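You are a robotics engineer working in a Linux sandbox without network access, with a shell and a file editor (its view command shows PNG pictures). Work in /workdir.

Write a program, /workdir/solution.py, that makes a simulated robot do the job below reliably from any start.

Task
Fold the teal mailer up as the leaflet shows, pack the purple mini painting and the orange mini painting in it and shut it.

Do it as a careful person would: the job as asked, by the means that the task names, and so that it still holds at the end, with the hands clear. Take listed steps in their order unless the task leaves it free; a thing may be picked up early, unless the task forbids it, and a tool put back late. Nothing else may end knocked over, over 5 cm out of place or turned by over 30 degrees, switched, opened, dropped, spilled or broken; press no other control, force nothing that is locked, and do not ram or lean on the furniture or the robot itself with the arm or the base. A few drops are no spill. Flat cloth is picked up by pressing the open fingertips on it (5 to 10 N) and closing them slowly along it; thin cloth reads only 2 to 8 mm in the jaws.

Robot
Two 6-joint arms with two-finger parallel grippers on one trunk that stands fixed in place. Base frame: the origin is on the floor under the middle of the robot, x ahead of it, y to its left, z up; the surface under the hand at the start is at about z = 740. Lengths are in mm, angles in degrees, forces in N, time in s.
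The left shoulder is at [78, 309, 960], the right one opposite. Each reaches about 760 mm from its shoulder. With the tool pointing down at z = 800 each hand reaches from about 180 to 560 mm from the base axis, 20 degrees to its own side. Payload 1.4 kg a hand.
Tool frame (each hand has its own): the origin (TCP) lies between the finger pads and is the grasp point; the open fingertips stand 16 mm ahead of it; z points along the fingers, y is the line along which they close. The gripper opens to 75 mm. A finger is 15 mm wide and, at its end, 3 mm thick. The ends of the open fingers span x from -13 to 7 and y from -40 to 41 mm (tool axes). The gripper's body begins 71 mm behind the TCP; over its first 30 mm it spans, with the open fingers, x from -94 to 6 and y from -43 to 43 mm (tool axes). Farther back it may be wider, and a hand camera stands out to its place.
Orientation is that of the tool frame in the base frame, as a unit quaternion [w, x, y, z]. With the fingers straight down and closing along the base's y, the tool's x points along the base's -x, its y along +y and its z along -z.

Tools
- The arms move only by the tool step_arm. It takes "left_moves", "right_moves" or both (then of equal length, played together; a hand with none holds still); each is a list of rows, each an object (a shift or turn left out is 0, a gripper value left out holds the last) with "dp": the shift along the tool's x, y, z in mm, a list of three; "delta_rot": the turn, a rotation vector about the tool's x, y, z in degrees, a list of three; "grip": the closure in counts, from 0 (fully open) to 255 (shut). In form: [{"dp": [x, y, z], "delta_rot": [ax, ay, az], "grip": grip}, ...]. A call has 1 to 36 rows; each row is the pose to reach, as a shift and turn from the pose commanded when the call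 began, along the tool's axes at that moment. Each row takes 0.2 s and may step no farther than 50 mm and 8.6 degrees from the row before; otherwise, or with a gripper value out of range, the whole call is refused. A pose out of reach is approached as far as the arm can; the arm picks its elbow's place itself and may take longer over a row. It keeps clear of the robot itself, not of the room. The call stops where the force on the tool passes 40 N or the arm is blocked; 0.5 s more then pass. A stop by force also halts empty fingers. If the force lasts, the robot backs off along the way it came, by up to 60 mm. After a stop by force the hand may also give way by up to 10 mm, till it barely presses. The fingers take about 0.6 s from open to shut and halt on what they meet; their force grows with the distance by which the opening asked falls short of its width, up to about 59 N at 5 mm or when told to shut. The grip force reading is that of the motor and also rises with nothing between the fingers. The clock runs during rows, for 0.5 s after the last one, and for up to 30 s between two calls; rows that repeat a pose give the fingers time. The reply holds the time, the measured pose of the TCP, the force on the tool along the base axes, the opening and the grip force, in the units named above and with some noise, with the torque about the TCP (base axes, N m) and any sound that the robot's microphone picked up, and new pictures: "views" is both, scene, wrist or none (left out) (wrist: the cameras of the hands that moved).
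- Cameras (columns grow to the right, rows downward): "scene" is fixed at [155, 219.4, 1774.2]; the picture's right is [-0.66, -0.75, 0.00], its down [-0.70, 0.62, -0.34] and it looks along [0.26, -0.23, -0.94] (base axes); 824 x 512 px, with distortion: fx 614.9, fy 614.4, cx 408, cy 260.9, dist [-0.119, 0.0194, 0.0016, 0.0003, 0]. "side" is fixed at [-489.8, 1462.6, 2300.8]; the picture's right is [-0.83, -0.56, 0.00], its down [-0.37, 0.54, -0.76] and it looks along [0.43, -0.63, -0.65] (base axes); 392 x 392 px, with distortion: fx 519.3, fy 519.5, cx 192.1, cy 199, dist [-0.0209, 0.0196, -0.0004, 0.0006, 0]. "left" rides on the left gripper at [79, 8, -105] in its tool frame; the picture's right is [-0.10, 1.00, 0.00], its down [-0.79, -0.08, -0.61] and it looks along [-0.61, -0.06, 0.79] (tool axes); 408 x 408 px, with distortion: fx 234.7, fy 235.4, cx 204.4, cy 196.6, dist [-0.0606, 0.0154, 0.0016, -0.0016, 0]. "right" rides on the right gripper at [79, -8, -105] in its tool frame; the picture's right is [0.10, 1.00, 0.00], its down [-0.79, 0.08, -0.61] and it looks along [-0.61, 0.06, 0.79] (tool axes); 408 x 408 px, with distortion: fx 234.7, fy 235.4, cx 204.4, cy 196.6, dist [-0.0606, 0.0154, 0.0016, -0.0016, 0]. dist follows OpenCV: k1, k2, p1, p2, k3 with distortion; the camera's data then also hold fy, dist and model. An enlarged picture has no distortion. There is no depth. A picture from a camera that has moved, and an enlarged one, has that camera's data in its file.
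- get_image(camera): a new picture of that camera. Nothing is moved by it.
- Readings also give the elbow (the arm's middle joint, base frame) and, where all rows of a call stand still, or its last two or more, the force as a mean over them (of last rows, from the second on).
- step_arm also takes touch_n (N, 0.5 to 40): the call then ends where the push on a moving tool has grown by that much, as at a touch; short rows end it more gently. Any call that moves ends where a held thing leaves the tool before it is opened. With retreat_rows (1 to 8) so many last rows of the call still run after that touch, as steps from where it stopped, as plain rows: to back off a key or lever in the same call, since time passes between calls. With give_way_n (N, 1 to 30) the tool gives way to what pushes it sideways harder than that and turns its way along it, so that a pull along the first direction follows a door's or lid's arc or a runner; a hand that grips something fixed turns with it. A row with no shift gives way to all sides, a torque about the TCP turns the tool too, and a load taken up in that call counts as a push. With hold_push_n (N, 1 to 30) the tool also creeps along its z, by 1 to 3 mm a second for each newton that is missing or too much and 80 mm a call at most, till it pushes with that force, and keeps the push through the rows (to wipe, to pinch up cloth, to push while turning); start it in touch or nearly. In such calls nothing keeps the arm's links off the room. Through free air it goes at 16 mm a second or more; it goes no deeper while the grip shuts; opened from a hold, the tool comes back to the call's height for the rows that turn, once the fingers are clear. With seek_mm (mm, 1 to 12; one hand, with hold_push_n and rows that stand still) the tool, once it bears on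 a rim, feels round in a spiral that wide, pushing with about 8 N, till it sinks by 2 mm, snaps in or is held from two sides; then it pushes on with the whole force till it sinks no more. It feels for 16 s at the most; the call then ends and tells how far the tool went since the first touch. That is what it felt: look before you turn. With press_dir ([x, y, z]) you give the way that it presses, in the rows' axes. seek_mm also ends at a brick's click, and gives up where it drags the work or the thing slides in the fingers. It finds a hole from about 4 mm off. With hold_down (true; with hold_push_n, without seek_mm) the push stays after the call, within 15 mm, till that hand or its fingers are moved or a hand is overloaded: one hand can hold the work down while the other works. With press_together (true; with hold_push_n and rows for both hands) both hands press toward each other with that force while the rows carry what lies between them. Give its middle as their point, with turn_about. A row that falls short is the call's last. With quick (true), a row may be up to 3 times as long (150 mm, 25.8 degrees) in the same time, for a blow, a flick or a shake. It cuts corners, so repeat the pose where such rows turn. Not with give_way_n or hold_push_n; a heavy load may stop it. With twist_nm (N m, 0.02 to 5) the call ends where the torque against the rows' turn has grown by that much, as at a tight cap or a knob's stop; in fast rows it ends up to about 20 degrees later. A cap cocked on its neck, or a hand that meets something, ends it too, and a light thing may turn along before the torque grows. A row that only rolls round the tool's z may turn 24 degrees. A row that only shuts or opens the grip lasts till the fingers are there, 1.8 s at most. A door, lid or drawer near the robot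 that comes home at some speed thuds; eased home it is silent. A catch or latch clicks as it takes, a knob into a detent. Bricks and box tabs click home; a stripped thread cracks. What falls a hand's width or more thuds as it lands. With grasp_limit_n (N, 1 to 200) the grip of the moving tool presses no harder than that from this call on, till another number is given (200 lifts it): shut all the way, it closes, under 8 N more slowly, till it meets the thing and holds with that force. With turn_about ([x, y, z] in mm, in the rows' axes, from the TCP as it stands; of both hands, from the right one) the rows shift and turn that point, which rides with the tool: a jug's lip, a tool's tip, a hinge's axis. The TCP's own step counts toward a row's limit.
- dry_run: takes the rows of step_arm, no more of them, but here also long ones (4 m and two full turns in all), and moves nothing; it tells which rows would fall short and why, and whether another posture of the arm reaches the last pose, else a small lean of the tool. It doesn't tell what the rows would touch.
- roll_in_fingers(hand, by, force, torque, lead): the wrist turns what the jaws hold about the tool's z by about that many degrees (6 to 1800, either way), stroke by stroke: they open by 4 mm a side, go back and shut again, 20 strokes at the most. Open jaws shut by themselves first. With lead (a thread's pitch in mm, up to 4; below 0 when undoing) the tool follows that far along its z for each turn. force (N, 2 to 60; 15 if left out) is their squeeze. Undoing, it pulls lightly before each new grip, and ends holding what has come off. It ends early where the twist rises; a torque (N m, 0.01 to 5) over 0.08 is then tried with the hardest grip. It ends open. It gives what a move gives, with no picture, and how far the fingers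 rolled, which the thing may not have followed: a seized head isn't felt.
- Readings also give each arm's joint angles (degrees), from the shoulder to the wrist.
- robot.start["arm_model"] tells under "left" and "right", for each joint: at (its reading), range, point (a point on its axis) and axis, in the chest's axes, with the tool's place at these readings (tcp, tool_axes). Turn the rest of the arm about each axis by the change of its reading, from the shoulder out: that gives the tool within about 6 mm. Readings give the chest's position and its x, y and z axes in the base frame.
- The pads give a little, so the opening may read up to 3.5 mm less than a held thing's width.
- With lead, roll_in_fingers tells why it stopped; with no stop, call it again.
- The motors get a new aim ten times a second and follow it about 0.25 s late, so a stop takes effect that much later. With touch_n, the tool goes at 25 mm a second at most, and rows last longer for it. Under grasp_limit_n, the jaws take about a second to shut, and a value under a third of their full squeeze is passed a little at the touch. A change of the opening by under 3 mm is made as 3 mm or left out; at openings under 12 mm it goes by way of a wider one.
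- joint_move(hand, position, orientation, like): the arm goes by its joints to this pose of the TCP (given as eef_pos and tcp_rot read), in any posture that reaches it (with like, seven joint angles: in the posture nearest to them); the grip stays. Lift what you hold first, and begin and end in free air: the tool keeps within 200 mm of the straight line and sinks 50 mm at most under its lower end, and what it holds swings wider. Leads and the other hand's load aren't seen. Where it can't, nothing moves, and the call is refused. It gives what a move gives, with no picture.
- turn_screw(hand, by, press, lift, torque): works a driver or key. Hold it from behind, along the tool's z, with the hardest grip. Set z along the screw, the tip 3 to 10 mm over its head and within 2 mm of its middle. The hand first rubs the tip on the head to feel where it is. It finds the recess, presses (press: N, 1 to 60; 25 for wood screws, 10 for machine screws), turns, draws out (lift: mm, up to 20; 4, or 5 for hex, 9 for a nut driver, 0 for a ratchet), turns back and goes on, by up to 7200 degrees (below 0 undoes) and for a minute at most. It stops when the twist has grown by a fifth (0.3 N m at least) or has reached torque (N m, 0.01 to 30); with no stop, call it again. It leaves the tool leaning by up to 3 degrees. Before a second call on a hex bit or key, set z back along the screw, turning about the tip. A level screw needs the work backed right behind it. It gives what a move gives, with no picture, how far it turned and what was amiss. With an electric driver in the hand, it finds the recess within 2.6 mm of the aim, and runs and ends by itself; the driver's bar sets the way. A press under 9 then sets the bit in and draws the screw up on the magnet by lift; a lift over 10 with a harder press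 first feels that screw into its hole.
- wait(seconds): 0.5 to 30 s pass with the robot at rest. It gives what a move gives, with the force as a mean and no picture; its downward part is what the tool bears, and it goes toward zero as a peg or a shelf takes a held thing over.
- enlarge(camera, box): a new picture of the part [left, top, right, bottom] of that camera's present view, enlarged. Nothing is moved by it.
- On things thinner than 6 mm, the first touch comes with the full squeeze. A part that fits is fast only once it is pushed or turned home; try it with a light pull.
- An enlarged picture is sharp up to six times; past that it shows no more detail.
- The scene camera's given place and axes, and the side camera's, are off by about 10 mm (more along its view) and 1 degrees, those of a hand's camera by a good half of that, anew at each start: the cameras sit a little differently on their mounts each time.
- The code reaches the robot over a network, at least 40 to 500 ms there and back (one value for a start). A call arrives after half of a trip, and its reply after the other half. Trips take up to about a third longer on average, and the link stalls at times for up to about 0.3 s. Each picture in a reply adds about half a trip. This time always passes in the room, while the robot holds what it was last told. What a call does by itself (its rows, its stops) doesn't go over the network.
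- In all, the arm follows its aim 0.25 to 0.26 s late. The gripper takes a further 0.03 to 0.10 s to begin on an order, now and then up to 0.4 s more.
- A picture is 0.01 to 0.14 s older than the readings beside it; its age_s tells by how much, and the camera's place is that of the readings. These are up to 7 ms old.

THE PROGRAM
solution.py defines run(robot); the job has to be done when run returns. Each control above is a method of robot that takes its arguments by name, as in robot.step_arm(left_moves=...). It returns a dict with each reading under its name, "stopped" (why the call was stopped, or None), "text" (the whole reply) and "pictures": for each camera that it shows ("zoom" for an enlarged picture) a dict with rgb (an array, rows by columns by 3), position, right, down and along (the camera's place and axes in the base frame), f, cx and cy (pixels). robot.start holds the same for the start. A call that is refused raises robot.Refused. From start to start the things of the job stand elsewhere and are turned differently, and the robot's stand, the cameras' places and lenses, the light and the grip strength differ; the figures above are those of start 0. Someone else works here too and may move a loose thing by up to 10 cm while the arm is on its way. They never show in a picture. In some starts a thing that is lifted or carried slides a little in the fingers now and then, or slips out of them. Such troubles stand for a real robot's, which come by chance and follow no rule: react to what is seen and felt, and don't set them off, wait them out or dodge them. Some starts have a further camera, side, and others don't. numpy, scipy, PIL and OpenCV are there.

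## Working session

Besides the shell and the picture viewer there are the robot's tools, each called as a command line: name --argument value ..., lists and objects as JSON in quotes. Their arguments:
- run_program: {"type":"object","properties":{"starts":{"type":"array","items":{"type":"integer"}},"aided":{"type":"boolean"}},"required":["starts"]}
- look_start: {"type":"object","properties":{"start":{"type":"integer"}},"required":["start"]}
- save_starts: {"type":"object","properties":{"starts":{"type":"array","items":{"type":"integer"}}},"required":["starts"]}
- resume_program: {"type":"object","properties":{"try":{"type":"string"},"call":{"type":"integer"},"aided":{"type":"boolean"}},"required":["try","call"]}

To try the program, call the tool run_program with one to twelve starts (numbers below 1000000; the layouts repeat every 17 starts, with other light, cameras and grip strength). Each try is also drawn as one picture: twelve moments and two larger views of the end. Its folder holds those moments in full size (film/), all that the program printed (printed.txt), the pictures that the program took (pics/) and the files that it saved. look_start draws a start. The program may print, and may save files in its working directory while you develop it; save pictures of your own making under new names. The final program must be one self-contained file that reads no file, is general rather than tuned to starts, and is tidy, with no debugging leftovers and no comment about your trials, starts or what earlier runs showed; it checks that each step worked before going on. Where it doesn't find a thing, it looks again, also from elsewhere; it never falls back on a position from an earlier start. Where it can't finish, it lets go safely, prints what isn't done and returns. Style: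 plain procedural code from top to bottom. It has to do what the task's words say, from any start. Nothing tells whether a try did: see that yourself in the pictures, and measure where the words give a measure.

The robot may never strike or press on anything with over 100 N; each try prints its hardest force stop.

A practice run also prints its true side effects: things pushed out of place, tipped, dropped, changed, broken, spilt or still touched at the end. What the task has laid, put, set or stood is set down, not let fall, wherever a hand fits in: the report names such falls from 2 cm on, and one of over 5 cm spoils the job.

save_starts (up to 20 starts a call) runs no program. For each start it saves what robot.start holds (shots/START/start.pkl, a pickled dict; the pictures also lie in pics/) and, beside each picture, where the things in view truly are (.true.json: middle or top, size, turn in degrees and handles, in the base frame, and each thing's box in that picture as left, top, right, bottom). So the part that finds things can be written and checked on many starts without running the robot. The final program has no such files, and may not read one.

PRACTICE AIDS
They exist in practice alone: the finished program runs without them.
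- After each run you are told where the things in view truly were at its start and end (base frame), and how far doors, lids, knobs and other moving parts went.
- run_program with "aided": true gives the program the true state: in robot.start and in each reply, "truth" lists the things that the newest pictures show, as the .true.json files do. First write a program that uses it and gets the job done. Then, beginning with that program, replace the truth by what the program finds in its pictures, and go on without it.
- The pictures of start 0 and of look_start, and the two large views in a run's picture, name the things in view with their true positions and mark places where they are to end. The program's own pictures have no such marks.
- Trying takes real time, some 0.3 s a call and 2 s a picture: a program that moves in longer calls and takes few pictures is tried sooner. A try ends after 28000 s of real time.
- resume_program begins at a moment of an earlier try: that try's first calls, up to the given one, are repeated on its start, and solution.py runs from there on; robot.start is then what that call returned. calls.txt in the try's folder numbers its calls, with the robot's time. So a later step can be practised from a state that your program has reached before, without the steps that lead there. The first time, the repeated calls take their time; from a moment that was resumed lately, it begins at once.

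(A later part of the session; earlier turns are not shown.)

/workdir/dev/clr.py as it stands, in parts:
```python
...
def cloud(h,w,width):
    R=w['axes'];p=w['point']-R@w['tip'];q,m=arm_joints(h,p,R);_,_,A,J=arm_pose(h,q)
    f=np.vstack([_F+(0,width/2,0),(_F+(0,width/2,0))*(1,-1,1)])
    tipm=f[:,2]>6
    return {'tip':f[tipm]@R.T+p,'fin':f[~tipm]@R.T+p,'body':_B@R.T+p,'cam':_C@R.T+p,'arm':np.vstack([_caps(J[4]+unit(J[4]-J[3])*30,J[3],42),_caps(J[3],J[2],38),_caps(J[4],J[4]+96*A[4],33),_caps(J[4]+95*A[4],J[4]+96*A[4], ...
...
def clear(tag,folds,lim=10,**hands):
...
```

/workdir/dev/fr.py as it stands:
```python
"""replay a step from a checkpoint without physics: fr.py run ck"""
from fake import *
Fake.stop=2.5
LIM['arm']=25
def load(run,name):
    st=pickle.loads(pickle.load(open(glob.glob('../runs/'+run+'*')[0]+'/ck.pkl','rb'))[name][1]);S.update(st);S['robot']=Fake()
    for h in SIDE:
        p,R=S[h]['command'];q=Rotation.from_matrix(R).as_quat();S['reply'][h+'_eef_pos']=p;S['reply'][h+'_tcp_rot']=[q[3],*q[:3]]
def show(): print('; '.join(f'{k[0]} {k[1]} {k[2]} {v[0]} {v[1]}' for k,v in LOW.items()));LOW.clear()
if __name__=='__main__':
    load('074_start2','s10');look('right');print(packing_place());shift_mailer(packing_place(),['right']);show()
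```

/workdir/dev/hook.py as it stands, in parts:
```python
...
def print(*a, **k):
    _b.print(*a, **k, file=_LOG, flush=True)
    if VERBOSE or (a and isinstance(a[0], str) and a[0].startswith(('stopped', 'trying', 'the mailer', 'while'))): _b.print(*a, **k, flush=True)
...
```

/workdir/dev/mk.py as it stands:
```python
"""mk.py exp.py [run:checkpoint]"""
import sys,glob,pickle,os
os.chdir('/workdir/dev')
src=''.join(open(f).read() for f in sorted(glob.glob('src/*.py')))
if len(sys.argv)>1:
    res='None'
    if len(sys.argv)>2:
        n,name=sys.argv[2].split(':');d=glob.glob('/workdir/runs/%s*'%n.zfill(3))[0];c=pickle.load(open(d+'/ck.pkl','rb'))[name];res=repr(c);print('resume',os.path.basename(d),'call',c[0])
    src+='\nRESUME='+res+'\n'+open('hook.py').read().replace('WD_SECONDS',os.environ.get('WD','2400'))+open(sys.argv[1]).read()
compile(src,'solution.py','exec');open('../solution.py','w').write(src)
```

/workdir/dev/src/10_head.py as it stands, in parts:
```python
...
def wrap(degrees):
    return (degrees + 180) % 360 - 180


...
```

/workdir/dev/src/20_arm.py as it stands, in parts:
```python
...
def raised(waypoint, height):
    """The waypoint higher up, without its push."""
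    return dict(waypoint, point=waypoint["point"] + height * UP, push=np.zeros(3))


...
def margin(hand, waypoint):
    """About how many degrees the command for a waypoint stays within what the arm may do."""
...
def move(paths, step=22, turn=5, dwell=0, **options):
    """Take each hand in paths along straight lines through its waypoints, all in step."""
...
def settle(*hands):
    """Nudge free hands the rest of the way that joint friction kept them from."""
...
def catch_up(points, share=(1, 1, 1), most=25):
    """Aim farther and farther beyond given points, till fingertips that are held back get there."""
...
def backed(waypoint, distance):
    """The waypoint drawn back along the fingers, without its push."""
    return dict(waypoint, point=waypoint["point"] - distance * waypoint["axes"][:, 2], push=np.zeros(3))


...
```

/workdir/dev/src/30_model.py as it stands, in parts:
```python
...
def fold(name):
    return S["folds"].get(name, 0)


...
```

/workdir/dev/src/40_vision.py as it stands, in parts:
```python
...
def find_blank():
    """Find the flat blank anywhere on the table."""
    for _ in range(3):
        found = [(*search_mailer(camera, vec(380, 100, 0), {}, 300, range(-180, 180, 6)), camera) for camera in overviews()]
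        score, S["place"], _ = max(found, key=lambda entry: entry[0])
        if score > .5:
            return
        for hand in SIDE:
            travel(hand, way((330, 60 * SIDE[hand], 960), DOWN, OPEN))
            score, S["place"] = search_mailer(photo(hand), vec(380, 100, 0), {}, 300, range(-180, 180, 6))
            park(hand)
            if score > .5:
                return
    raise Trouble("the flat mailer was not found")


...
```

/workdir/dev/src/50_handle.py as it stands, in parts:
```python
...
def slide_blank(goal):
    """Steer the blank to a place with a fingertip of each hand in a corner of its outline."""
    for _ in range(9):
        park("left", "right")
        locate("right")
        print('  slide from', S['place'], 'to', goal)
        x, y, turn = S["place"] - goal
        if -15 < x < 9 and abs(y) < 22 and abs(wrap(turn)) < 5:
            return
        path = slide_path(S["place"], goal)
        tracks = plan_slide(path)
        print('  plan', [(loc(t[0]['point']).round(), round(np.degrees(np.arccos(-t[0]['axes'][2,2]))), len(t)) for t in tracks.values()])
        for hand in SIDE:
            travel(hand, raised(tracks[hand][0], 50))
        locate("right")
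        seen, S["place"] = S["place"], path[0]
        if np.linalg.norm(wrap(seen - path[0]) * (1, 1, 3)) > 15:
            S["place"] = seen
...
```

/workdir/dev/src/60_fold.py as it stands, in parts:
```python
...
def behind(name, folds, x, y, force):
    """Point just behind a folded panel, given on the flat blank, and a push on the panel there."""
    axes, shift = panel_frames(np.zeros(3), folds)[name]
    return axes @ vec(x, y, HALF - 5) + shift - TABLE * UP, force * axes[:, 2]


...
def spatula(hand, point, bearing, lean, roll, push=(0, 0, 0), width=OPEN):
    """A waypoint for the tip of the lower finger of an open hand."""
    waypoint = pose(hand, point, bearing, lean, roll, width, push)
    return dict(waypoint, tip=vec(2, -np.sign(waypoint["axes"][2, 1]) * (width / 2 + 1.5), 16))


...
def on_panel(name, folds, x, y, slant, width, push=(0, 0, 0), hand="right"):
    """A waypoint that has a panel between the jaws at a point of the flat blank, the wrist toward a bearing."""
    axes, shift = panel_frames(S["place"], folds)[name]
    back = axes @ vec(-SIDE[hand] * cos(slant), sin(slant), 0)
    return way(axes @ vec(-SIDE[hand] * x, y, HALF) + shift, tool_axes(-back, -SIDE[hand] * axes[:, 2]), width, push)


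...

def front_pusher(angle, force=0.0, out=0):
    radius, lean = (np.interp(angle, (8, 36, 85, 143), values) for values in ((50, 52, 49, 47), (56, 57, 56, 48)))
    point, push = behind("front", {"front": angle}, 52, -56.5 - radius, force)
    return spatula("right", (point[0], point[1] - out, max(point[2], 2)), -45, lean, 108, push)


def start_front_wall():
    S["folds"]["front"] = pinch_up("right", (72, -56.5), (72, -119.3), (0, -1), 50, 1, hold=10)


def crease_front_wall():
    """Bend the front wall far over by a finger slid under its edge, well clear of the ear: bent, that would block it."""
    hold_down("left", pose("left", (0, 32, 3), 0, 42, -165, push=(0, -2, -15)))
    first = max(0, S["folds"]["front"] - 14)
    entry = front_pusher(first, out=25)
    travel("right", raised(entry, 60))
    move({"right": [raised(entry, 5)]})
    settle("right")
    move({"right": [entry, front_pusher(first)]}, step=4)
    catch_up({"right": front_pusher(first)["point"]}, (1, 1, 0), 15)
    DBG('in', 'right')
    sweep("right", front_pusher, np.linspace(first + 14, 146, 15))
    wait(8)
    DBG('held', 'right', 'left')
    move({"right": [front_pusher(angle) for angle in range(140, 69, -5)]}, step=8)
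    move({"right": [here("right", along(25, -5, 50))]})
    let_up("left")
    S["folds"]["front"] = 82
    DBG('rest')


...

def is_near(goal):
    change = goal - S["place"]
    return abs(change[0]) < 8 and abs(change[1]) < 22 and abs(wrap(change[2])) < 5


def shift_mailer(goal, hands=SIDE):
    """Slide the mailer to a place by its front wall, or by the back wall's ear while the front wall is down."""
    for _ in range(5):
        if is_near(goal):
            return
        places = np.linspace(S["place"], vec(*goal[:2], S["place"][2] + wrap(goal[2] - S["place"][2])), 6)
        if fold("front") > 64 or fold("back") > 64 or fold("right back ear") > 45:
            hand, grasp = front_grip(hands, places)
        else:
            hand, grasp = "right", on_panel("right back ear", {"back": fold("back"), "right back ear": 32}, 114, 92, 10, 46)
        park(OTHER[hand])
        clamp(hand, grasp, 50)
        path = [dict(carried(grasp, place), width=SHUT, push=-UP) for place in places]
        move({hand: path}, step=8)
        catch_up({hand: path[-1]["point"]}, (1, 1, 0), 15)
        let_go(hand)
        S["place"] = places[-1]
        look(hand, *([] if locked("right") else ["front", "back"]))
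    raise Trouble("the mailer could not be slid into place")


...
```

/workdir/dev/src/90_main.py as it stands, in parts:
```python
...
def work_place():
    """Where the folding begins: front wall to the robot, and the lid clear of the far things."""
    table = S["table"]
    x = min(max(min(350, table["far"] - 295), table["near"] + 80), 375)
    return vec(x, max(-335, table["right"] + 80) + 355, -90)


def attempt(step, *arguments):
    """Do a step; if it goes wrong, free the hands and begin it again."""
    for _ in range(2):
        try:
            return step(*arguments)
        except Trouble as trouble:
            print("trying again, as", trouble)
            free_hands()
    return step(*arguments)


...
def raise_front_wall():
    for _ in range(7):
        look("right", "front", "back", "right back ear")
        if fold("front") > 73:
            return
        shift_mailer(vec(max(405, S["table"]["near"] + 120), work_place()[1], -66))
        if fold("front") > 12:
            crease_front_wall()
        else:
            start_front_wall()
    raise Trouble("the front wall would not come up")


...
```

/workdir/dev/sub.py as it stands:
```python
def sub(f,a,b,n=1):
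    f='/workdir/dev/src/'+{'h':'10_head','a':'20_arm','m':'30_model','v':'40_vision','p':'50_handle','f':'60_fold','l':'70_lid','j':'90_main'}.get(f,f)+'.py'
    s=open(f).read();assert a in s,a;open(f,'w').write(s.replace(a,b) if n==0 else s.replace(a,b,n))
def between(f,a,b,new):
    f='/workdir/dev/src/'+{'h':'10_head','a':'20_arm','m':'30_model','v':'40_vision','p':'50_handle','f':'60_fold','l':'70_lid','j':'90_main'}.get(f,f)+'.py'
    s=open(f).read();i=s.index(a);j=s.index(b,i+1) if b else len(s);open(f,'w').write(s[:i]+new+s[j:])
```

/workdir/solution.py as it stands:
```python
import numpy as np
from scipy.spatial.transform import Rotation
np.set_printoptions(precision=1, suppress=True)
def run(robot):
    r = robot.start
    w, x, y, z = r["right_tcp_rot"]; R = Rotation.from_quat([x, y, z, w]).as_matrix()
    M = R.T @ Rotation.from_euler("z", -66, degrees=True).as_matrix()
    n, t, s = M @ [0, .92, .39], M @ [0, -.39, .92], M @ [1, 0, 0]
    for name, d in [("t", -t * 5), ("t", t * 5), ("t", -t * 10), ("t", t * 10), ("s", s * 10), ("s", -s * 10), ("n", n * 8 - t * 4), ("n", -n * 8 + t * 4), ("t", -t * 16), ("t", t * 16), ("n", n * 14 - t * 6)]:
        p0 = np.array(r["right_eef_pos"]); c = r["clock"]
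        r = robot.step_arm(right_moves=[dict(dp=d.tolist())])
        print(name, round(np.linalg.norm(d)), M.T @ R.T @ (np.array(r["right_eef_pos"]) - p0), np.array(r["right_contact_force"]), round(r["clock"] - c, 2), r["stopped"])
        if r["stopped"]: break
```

```bash
cd /workdir/dev; rm -f ../solution.py; python3 - <<'EOF'
from sub import *
sub('f','''            hand, grasp = "right", on_panel("right back ear", {"back": fold("back"), "right back ear": 32}, 114, 92, 10, 46)
''','''            slant = np.interp(fold("back"), (36, 64), (1, 17))
            hand, grasp = "right", on_panel("right back ear", {"back": fold("back"), "right back ear": 32}, 114, 92, slant, 46)
''')
between('f','def front_pusher(','def start_front_wall','''def front_pusher(angle, force=0.0, out=0):
    """Comes in aslant and clear of the table, into which the finger would dig if it were driven straight ahead."""
    radius, lean = (np.interp(angle, (8, 36, 85, 143), values) for values in ((50, 52, 49, 47), (56, 57, 56, 48)))
    point, push = behind("front", {"front": angle}, 52, -56.5 - radius, force)
    return spatula("right", (point[0] - out, point[1] - out, max(point[2], 7)), -45, lean, 108, push)


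''')
sub('f','''    move({"right": [raised(entry, 5)]})
    settle("right")
    move({"right": [entry, front_pusher(first)]}, step=4)
    catch_up({"right": front_pusher(first)["point"]}, (1, 1, 0), 15)
''','''    move({"right": [entry]}, step=12)
    settle("right")
    move({"right": [front_pusher(first)]}, step=4)
    catch_up({"right": front_pusher(first)["point"]}, (1, 1, 0), 12)
''')
sub('f','entry = front_pusher(first, out=25)','entry = front_pusher(first, out=24)')
sub('j','if fold("front") > 12:','if fold("front") > 14:')
sub('j','''    for _ in range(2):
        try:
            return step(*arguments)''','''    for _ in range(3):
        try:
            return step(*arguments)''')
EOF
cat > t2.py <<'EOF'
from fr import *
load('078_start32','s4')
for back in (36,40,44,48,52,58,64):
    slant=np.interp(back, (36, 64), (1, 17));o=[]
    for place in ((295,0,-90),(345,30,-90),(405,20,-66),(415,22,-65),(430,22,-62),(380,60,-110)):
        S['place']=vec(*place)
        g=on_panel("right back ear", {"back": back, "right back ear": 32}, 114, 92, slant, 46)
        o.append(round(min(margin('right',g),margin('right',backed(g,50)))))
    c,q,m=cloud('right',g,46);P=np.vstack(list(c.values()))
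    print(back,o,round(P[:,2].min()-TABLE))
S['folds']={'back':42,'right back ear':25,'front':16}
for x in (395,405,415):
  for yaw in (-71,-66,-61):
    S['place']=vec(x,20,yaw)
    print(x,yaw,[round(margin('right',raised(front_pusher(4,out=o),z))) for o,z in ((24,60),(24,0),(0,0))],end=' | ')
  print()
for o in (24,16,8,0): clear('in%d'%o,S['folds'],right=front_pusher(2,out=o))
EOF
python3 t2.py 2>&1 | tail -32
```

```text
36 [24, 32, 24, 9, -27, 22] 14
40 [24, 33, 24, 13, -23, 22] 16
44 [25, 33, 24, 18, -18, 21] 15
48 [25, 34, 25, 23, -13, 20] 14
52 [25, 35, 25, 25, -6, 20] 14
58 [24, 36, 26, 26, 6, 19] 14
64 [22, 33, 27, 27, 21, 18] 14
395 -71 [6, 0, 11] | 395 -66 [8, 3, 14] | 395 -61 [10, 6, 17] | 
405 -71 [8, 4, 13] | 405 -66 [10, 6, 16] | 405 -61 [13, 10, 16] | 
415 -71 [11, 7, 15] | 415 -66 [13, 10, 18] | 415 -61 [16, 13, 15] | 
in24 r m16
in16 r m17
in8 r m17 fin/front 3
in0 r m15 fin/front 0
```

```bash
cd /workdir/dev; python3 - <<'EOF'
from sub import *
sub('f','entry = front_pusher(first, out=24)','entry = front_pusher(first, out=21)')
sub('f','''def is_near(goal):
    change = goal - S["place"]
    return abs(change[0]) < 8 and abs(change[1]) < 22 and abs(wrap(change[2])) < 5


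def shift_mailer(goal, hands=SIDE):''','''def shift_mailer(goal, hands=SIDE, leeway=8):''')
sub('f','''        if is_near(goal):
            return
''','''        x, y, turn = S["place"] - goal
        if -8 < x < leeway and abs(y) < 22 and abs(wrap(turn)) < 5:
            return
''')
sub('j','shift_mailer(vec(max(405, S["table"]["near"] + 120), work_place()[1], -66))','shift_mailer(vec(max(407, S["table"]["near"] + 120), work_place()[1], -65), leeway=30)')
EOF
grep -n "is_near" src/*; ls shots/2 shots/2/pics ../shots/2/pics 2>/dev/null | head -20; grep -h "=====.*near" ../runs/07[5-8]*/log.txt | sed 's/np.float64//g' | cut -c40-120 | paste - - | head -12; ls ../runs | grep -E "^07[4-7]" | tr '\n' ' '
```

```text
../shots/2/pics:
000_left.json
000_left.png
000_left.true.json
000_right.json
000_right.png
000_right.true.json
000_scene.json
000_scene.png
000_scene.true.json
000_side.json
000_side.png
000_side.true.json
{'near': (215.0), 'far': (740.0), 'right': (-595.0)}	 {'near': (170.0), 'far': (700.0), 'right': (-530.0)}
 {'near': (140.0), 'far': (685.0), 'right': (-525.0)}	 {'near': (225.0), 'far': (750.0), 'right': (-490.0)}
{'near': (175.0), 'far': (650.0), 'right': (-425.0)}	 {'near': (265.0), 'far': (810.0), 'right': (-445.0)}
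 {'near': (90.0), 'far': (615.0), 'right': (-475.0)}	{'near': (160.0), 'far': (670.0), 'right': (-540.0)}
{'near': (115.0), 'far': (675.0), 'right': (-600.0)}	 {'near': (255.0), 'far': (775.0), 'right': (-485.0)}
 {'near': (195.0), 'far': (760.0), 'right': (-430.0)}	{'near': (215.0), 'far': (690.0), 'right': (-435.0)}
 {'near': (215.0), 'far': (735.0), 'right': (-590.0)}	{'near': (175.0), 'far': (700.0), 'right': (-540.0)}
{'near': (85.0), 'far': (615.0), 'right': (-485.0)}	 {'near': (230.0), 'far': (770.0), 'right': (-490.0)}
{'near': (120.0), 'far': (695.0), 'right': (-540.0)}	{'near': (175.0), 'far': (655.0), 'right': (-425.0)}
 {'near': (255.0), 'far': (785.0), 'right': (-590.0)}	 {'near': (265.0), 'far': (815.0), 'right': (-450.0)}
074_start0 074_start11 074_start2 074_start3 074_start6 074_start8 075_start6 076_start0 076_start1 076_start10 076_start11 076_start14 076_start16 076_start3 076_start4 076_start5 076_start6 076_start7 076_start9 077_start10 
```

```bash
cd /workdir/runs; for d in 078*; do echo "#### $d $(grep -c . $d/log.txt)"; grep -o "FORCE.*\|=====.\{22\}" $d/log.txt | grep -A1 FORCE | grep -v "^--" | tr -s ' ' | tr '\n' ';' | cut -c1-900; echo; done
```

```text
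#### 078_start17 205

#### 078_start18 228

#### 078_start20 6

#### 078_start23 261

#### 078_start27 8

#### 078_start31 230

#### 078_start32 124
FORCE right 32 [-15.7 -13.9 24.7] t416;===== lifting the back wall;

#### 078_start33 245
```

```bash
cd /workdir/runs; for d in 078_start{17,18,23,31,33}; do echo "#### $d"; sed 's/\[[0-9]*:F[^]]*\]//g' $d/log.txt | grep -o "heard.*\|===== lock.\{15\}\|===== shut\|T[0-9]* \(squeezed\|pressed\|rolled\)" | tr '\n' ';' | cut -c1-700; echo; done; sed 's/\[[0-9]*:F[^]]*\]//g' 078_start33/log.txt | tail -12 | cut -c1-250
```

```text
#### 078_start17
T866 rolled;T871 squeezed;T883 pressed;T952 rolled;T957 squeezed;heard: click, click;T969 pressed;===== locking the right s;T1043 rolled;T1054 squeezed;heard: click, click;T1064 pressed;===== locking the left si;T1400 pressed;===== shut;

#### 078_start18
T1149 rolled;T1156 squeezed;heard: click, click;T1168 pressed;===== locking the right s;T1260 rolled;T1273 squeezed;heard: click, click;T1285 pressed;===== locking the left si;T1705 pressed;===== shut;

#### 078_start23
T1146 rolled;T1152 squeezed;heard: click, click;T1160 pressed;===== locking the right s;T1233 rolled;T1239 squeezed;heard: click, click;T1249 pressed;===== locking the left si;T1596 pressed;===== shut;

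#### 078_start31
T947 rolled;T952 squeezed;heard: click, click;T961 pressed;===== locking the right s;T1033 rolled;T1039 squeezed;heard: click, click;T1048 pressed;===== locking the left si;T1437 pressed;===== shut;

#### 078_start33
T969 rolled;T975 squeezed;heard: click, click;T984 pressed;===== locking the right s;T1060 rolled;T1066 squeezed;heard: click, click;T1076 pressed;===== locking the left si;T1486 pressed;===== shut;

  T1447 66 box [352.0, 17.0, 741.0] -86.0 0 BW=91 FW=90 LBE=90 LFE=90 LIW=92 LLW=89 LOW=90 LWTp=87 L=66 RBE=90 RFE=90 RIW=93 RLW=95 ROW=90 RWTp=86 TF=115
   t1454 l [-11.  -43.2  80. ] e[-3.  -1.4 -1.5] o54.7/0.8
  T1454 83 box [352.0, 17.0, 741.0] -86.0 0 BW=91 FW=90 LBE=90 LFE=90 LIW=92 LLW=89 LOW=90 LWTp=87 L=84 RBE=90 RFE=90 RIW=93 RLW=95 ROW=90 RWTp=86 TF=95
  T1460 rest box [352.0, 17.0, 741.0] -86.0 0 BW=91 FW=90 LBE=90 LFE=90 LIW=92 LLW=89 LOW=90 LWTp=87 L=84 RBE=90 RFE=90 RIW=93 RLW=95 ROW=90 RWTp=86 TF=96
  see [359.    8.4 -87.4] {'lid': 85}
  T1471 seen box [352.0, 17.0, 741.0] -86.0 0 BW=91 FW=90 LBE=90 LFE=90 LIW=92 LLW=89 LOW=90 LWTp=87 L=84 RBE=90 RFE=90 RIW=93 RLW=95 ROW=90 RWTp=86 TF=96
   t1486 r [  1.6 -45.1  63.5] e[ 1.6  0.9 -4.5] o0.0/41.0
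  T1486 pressed box [353.0, 17.0, 741.0] -86.0 0 BW=91 FW=89 LBE=90 LFE=90 LIW=92 LLW=89 LOW=90 LWTp=87 L=91 RBE=90 RFE=90 RIW=93 RLW=95 ROW=90 RWTp=86 TF=88
  T1490 rest box [353.0, 17.0, 741.0] -86.0 0 BW=91 FW=89 LBE=90 LFE=90 LIW=92 LLW=89 LOW=90 LWTp=87 L=91 RBE=90 RFE=90 RIW=93 RLW=95 ROW=90 RWTp=86 TF=88
== ck s14 841 t1490
===== shutting the lid real 1825 cpu 49 
the mailer is folded, packed and shut
```

```bash
cd /workdir/dev; python3 fk.py drag front 2>&1 | cut -c1-300 | tail -12; echo "" > x0.py; WD=20000 python3 mk.py x0.py
```

```text
== drag
(295, 0, -90) 
(350, 45, -90) 
(375, 20, -90) 
== front
(392, 0, -71) beam r crease_front_wall -3 
(392, 42, -71) beam r crease_front_wall -1 
(400, 20, -66) 
(392, 0, -61) 
(408, 42, -61) 
(408, 0, -71) 
```

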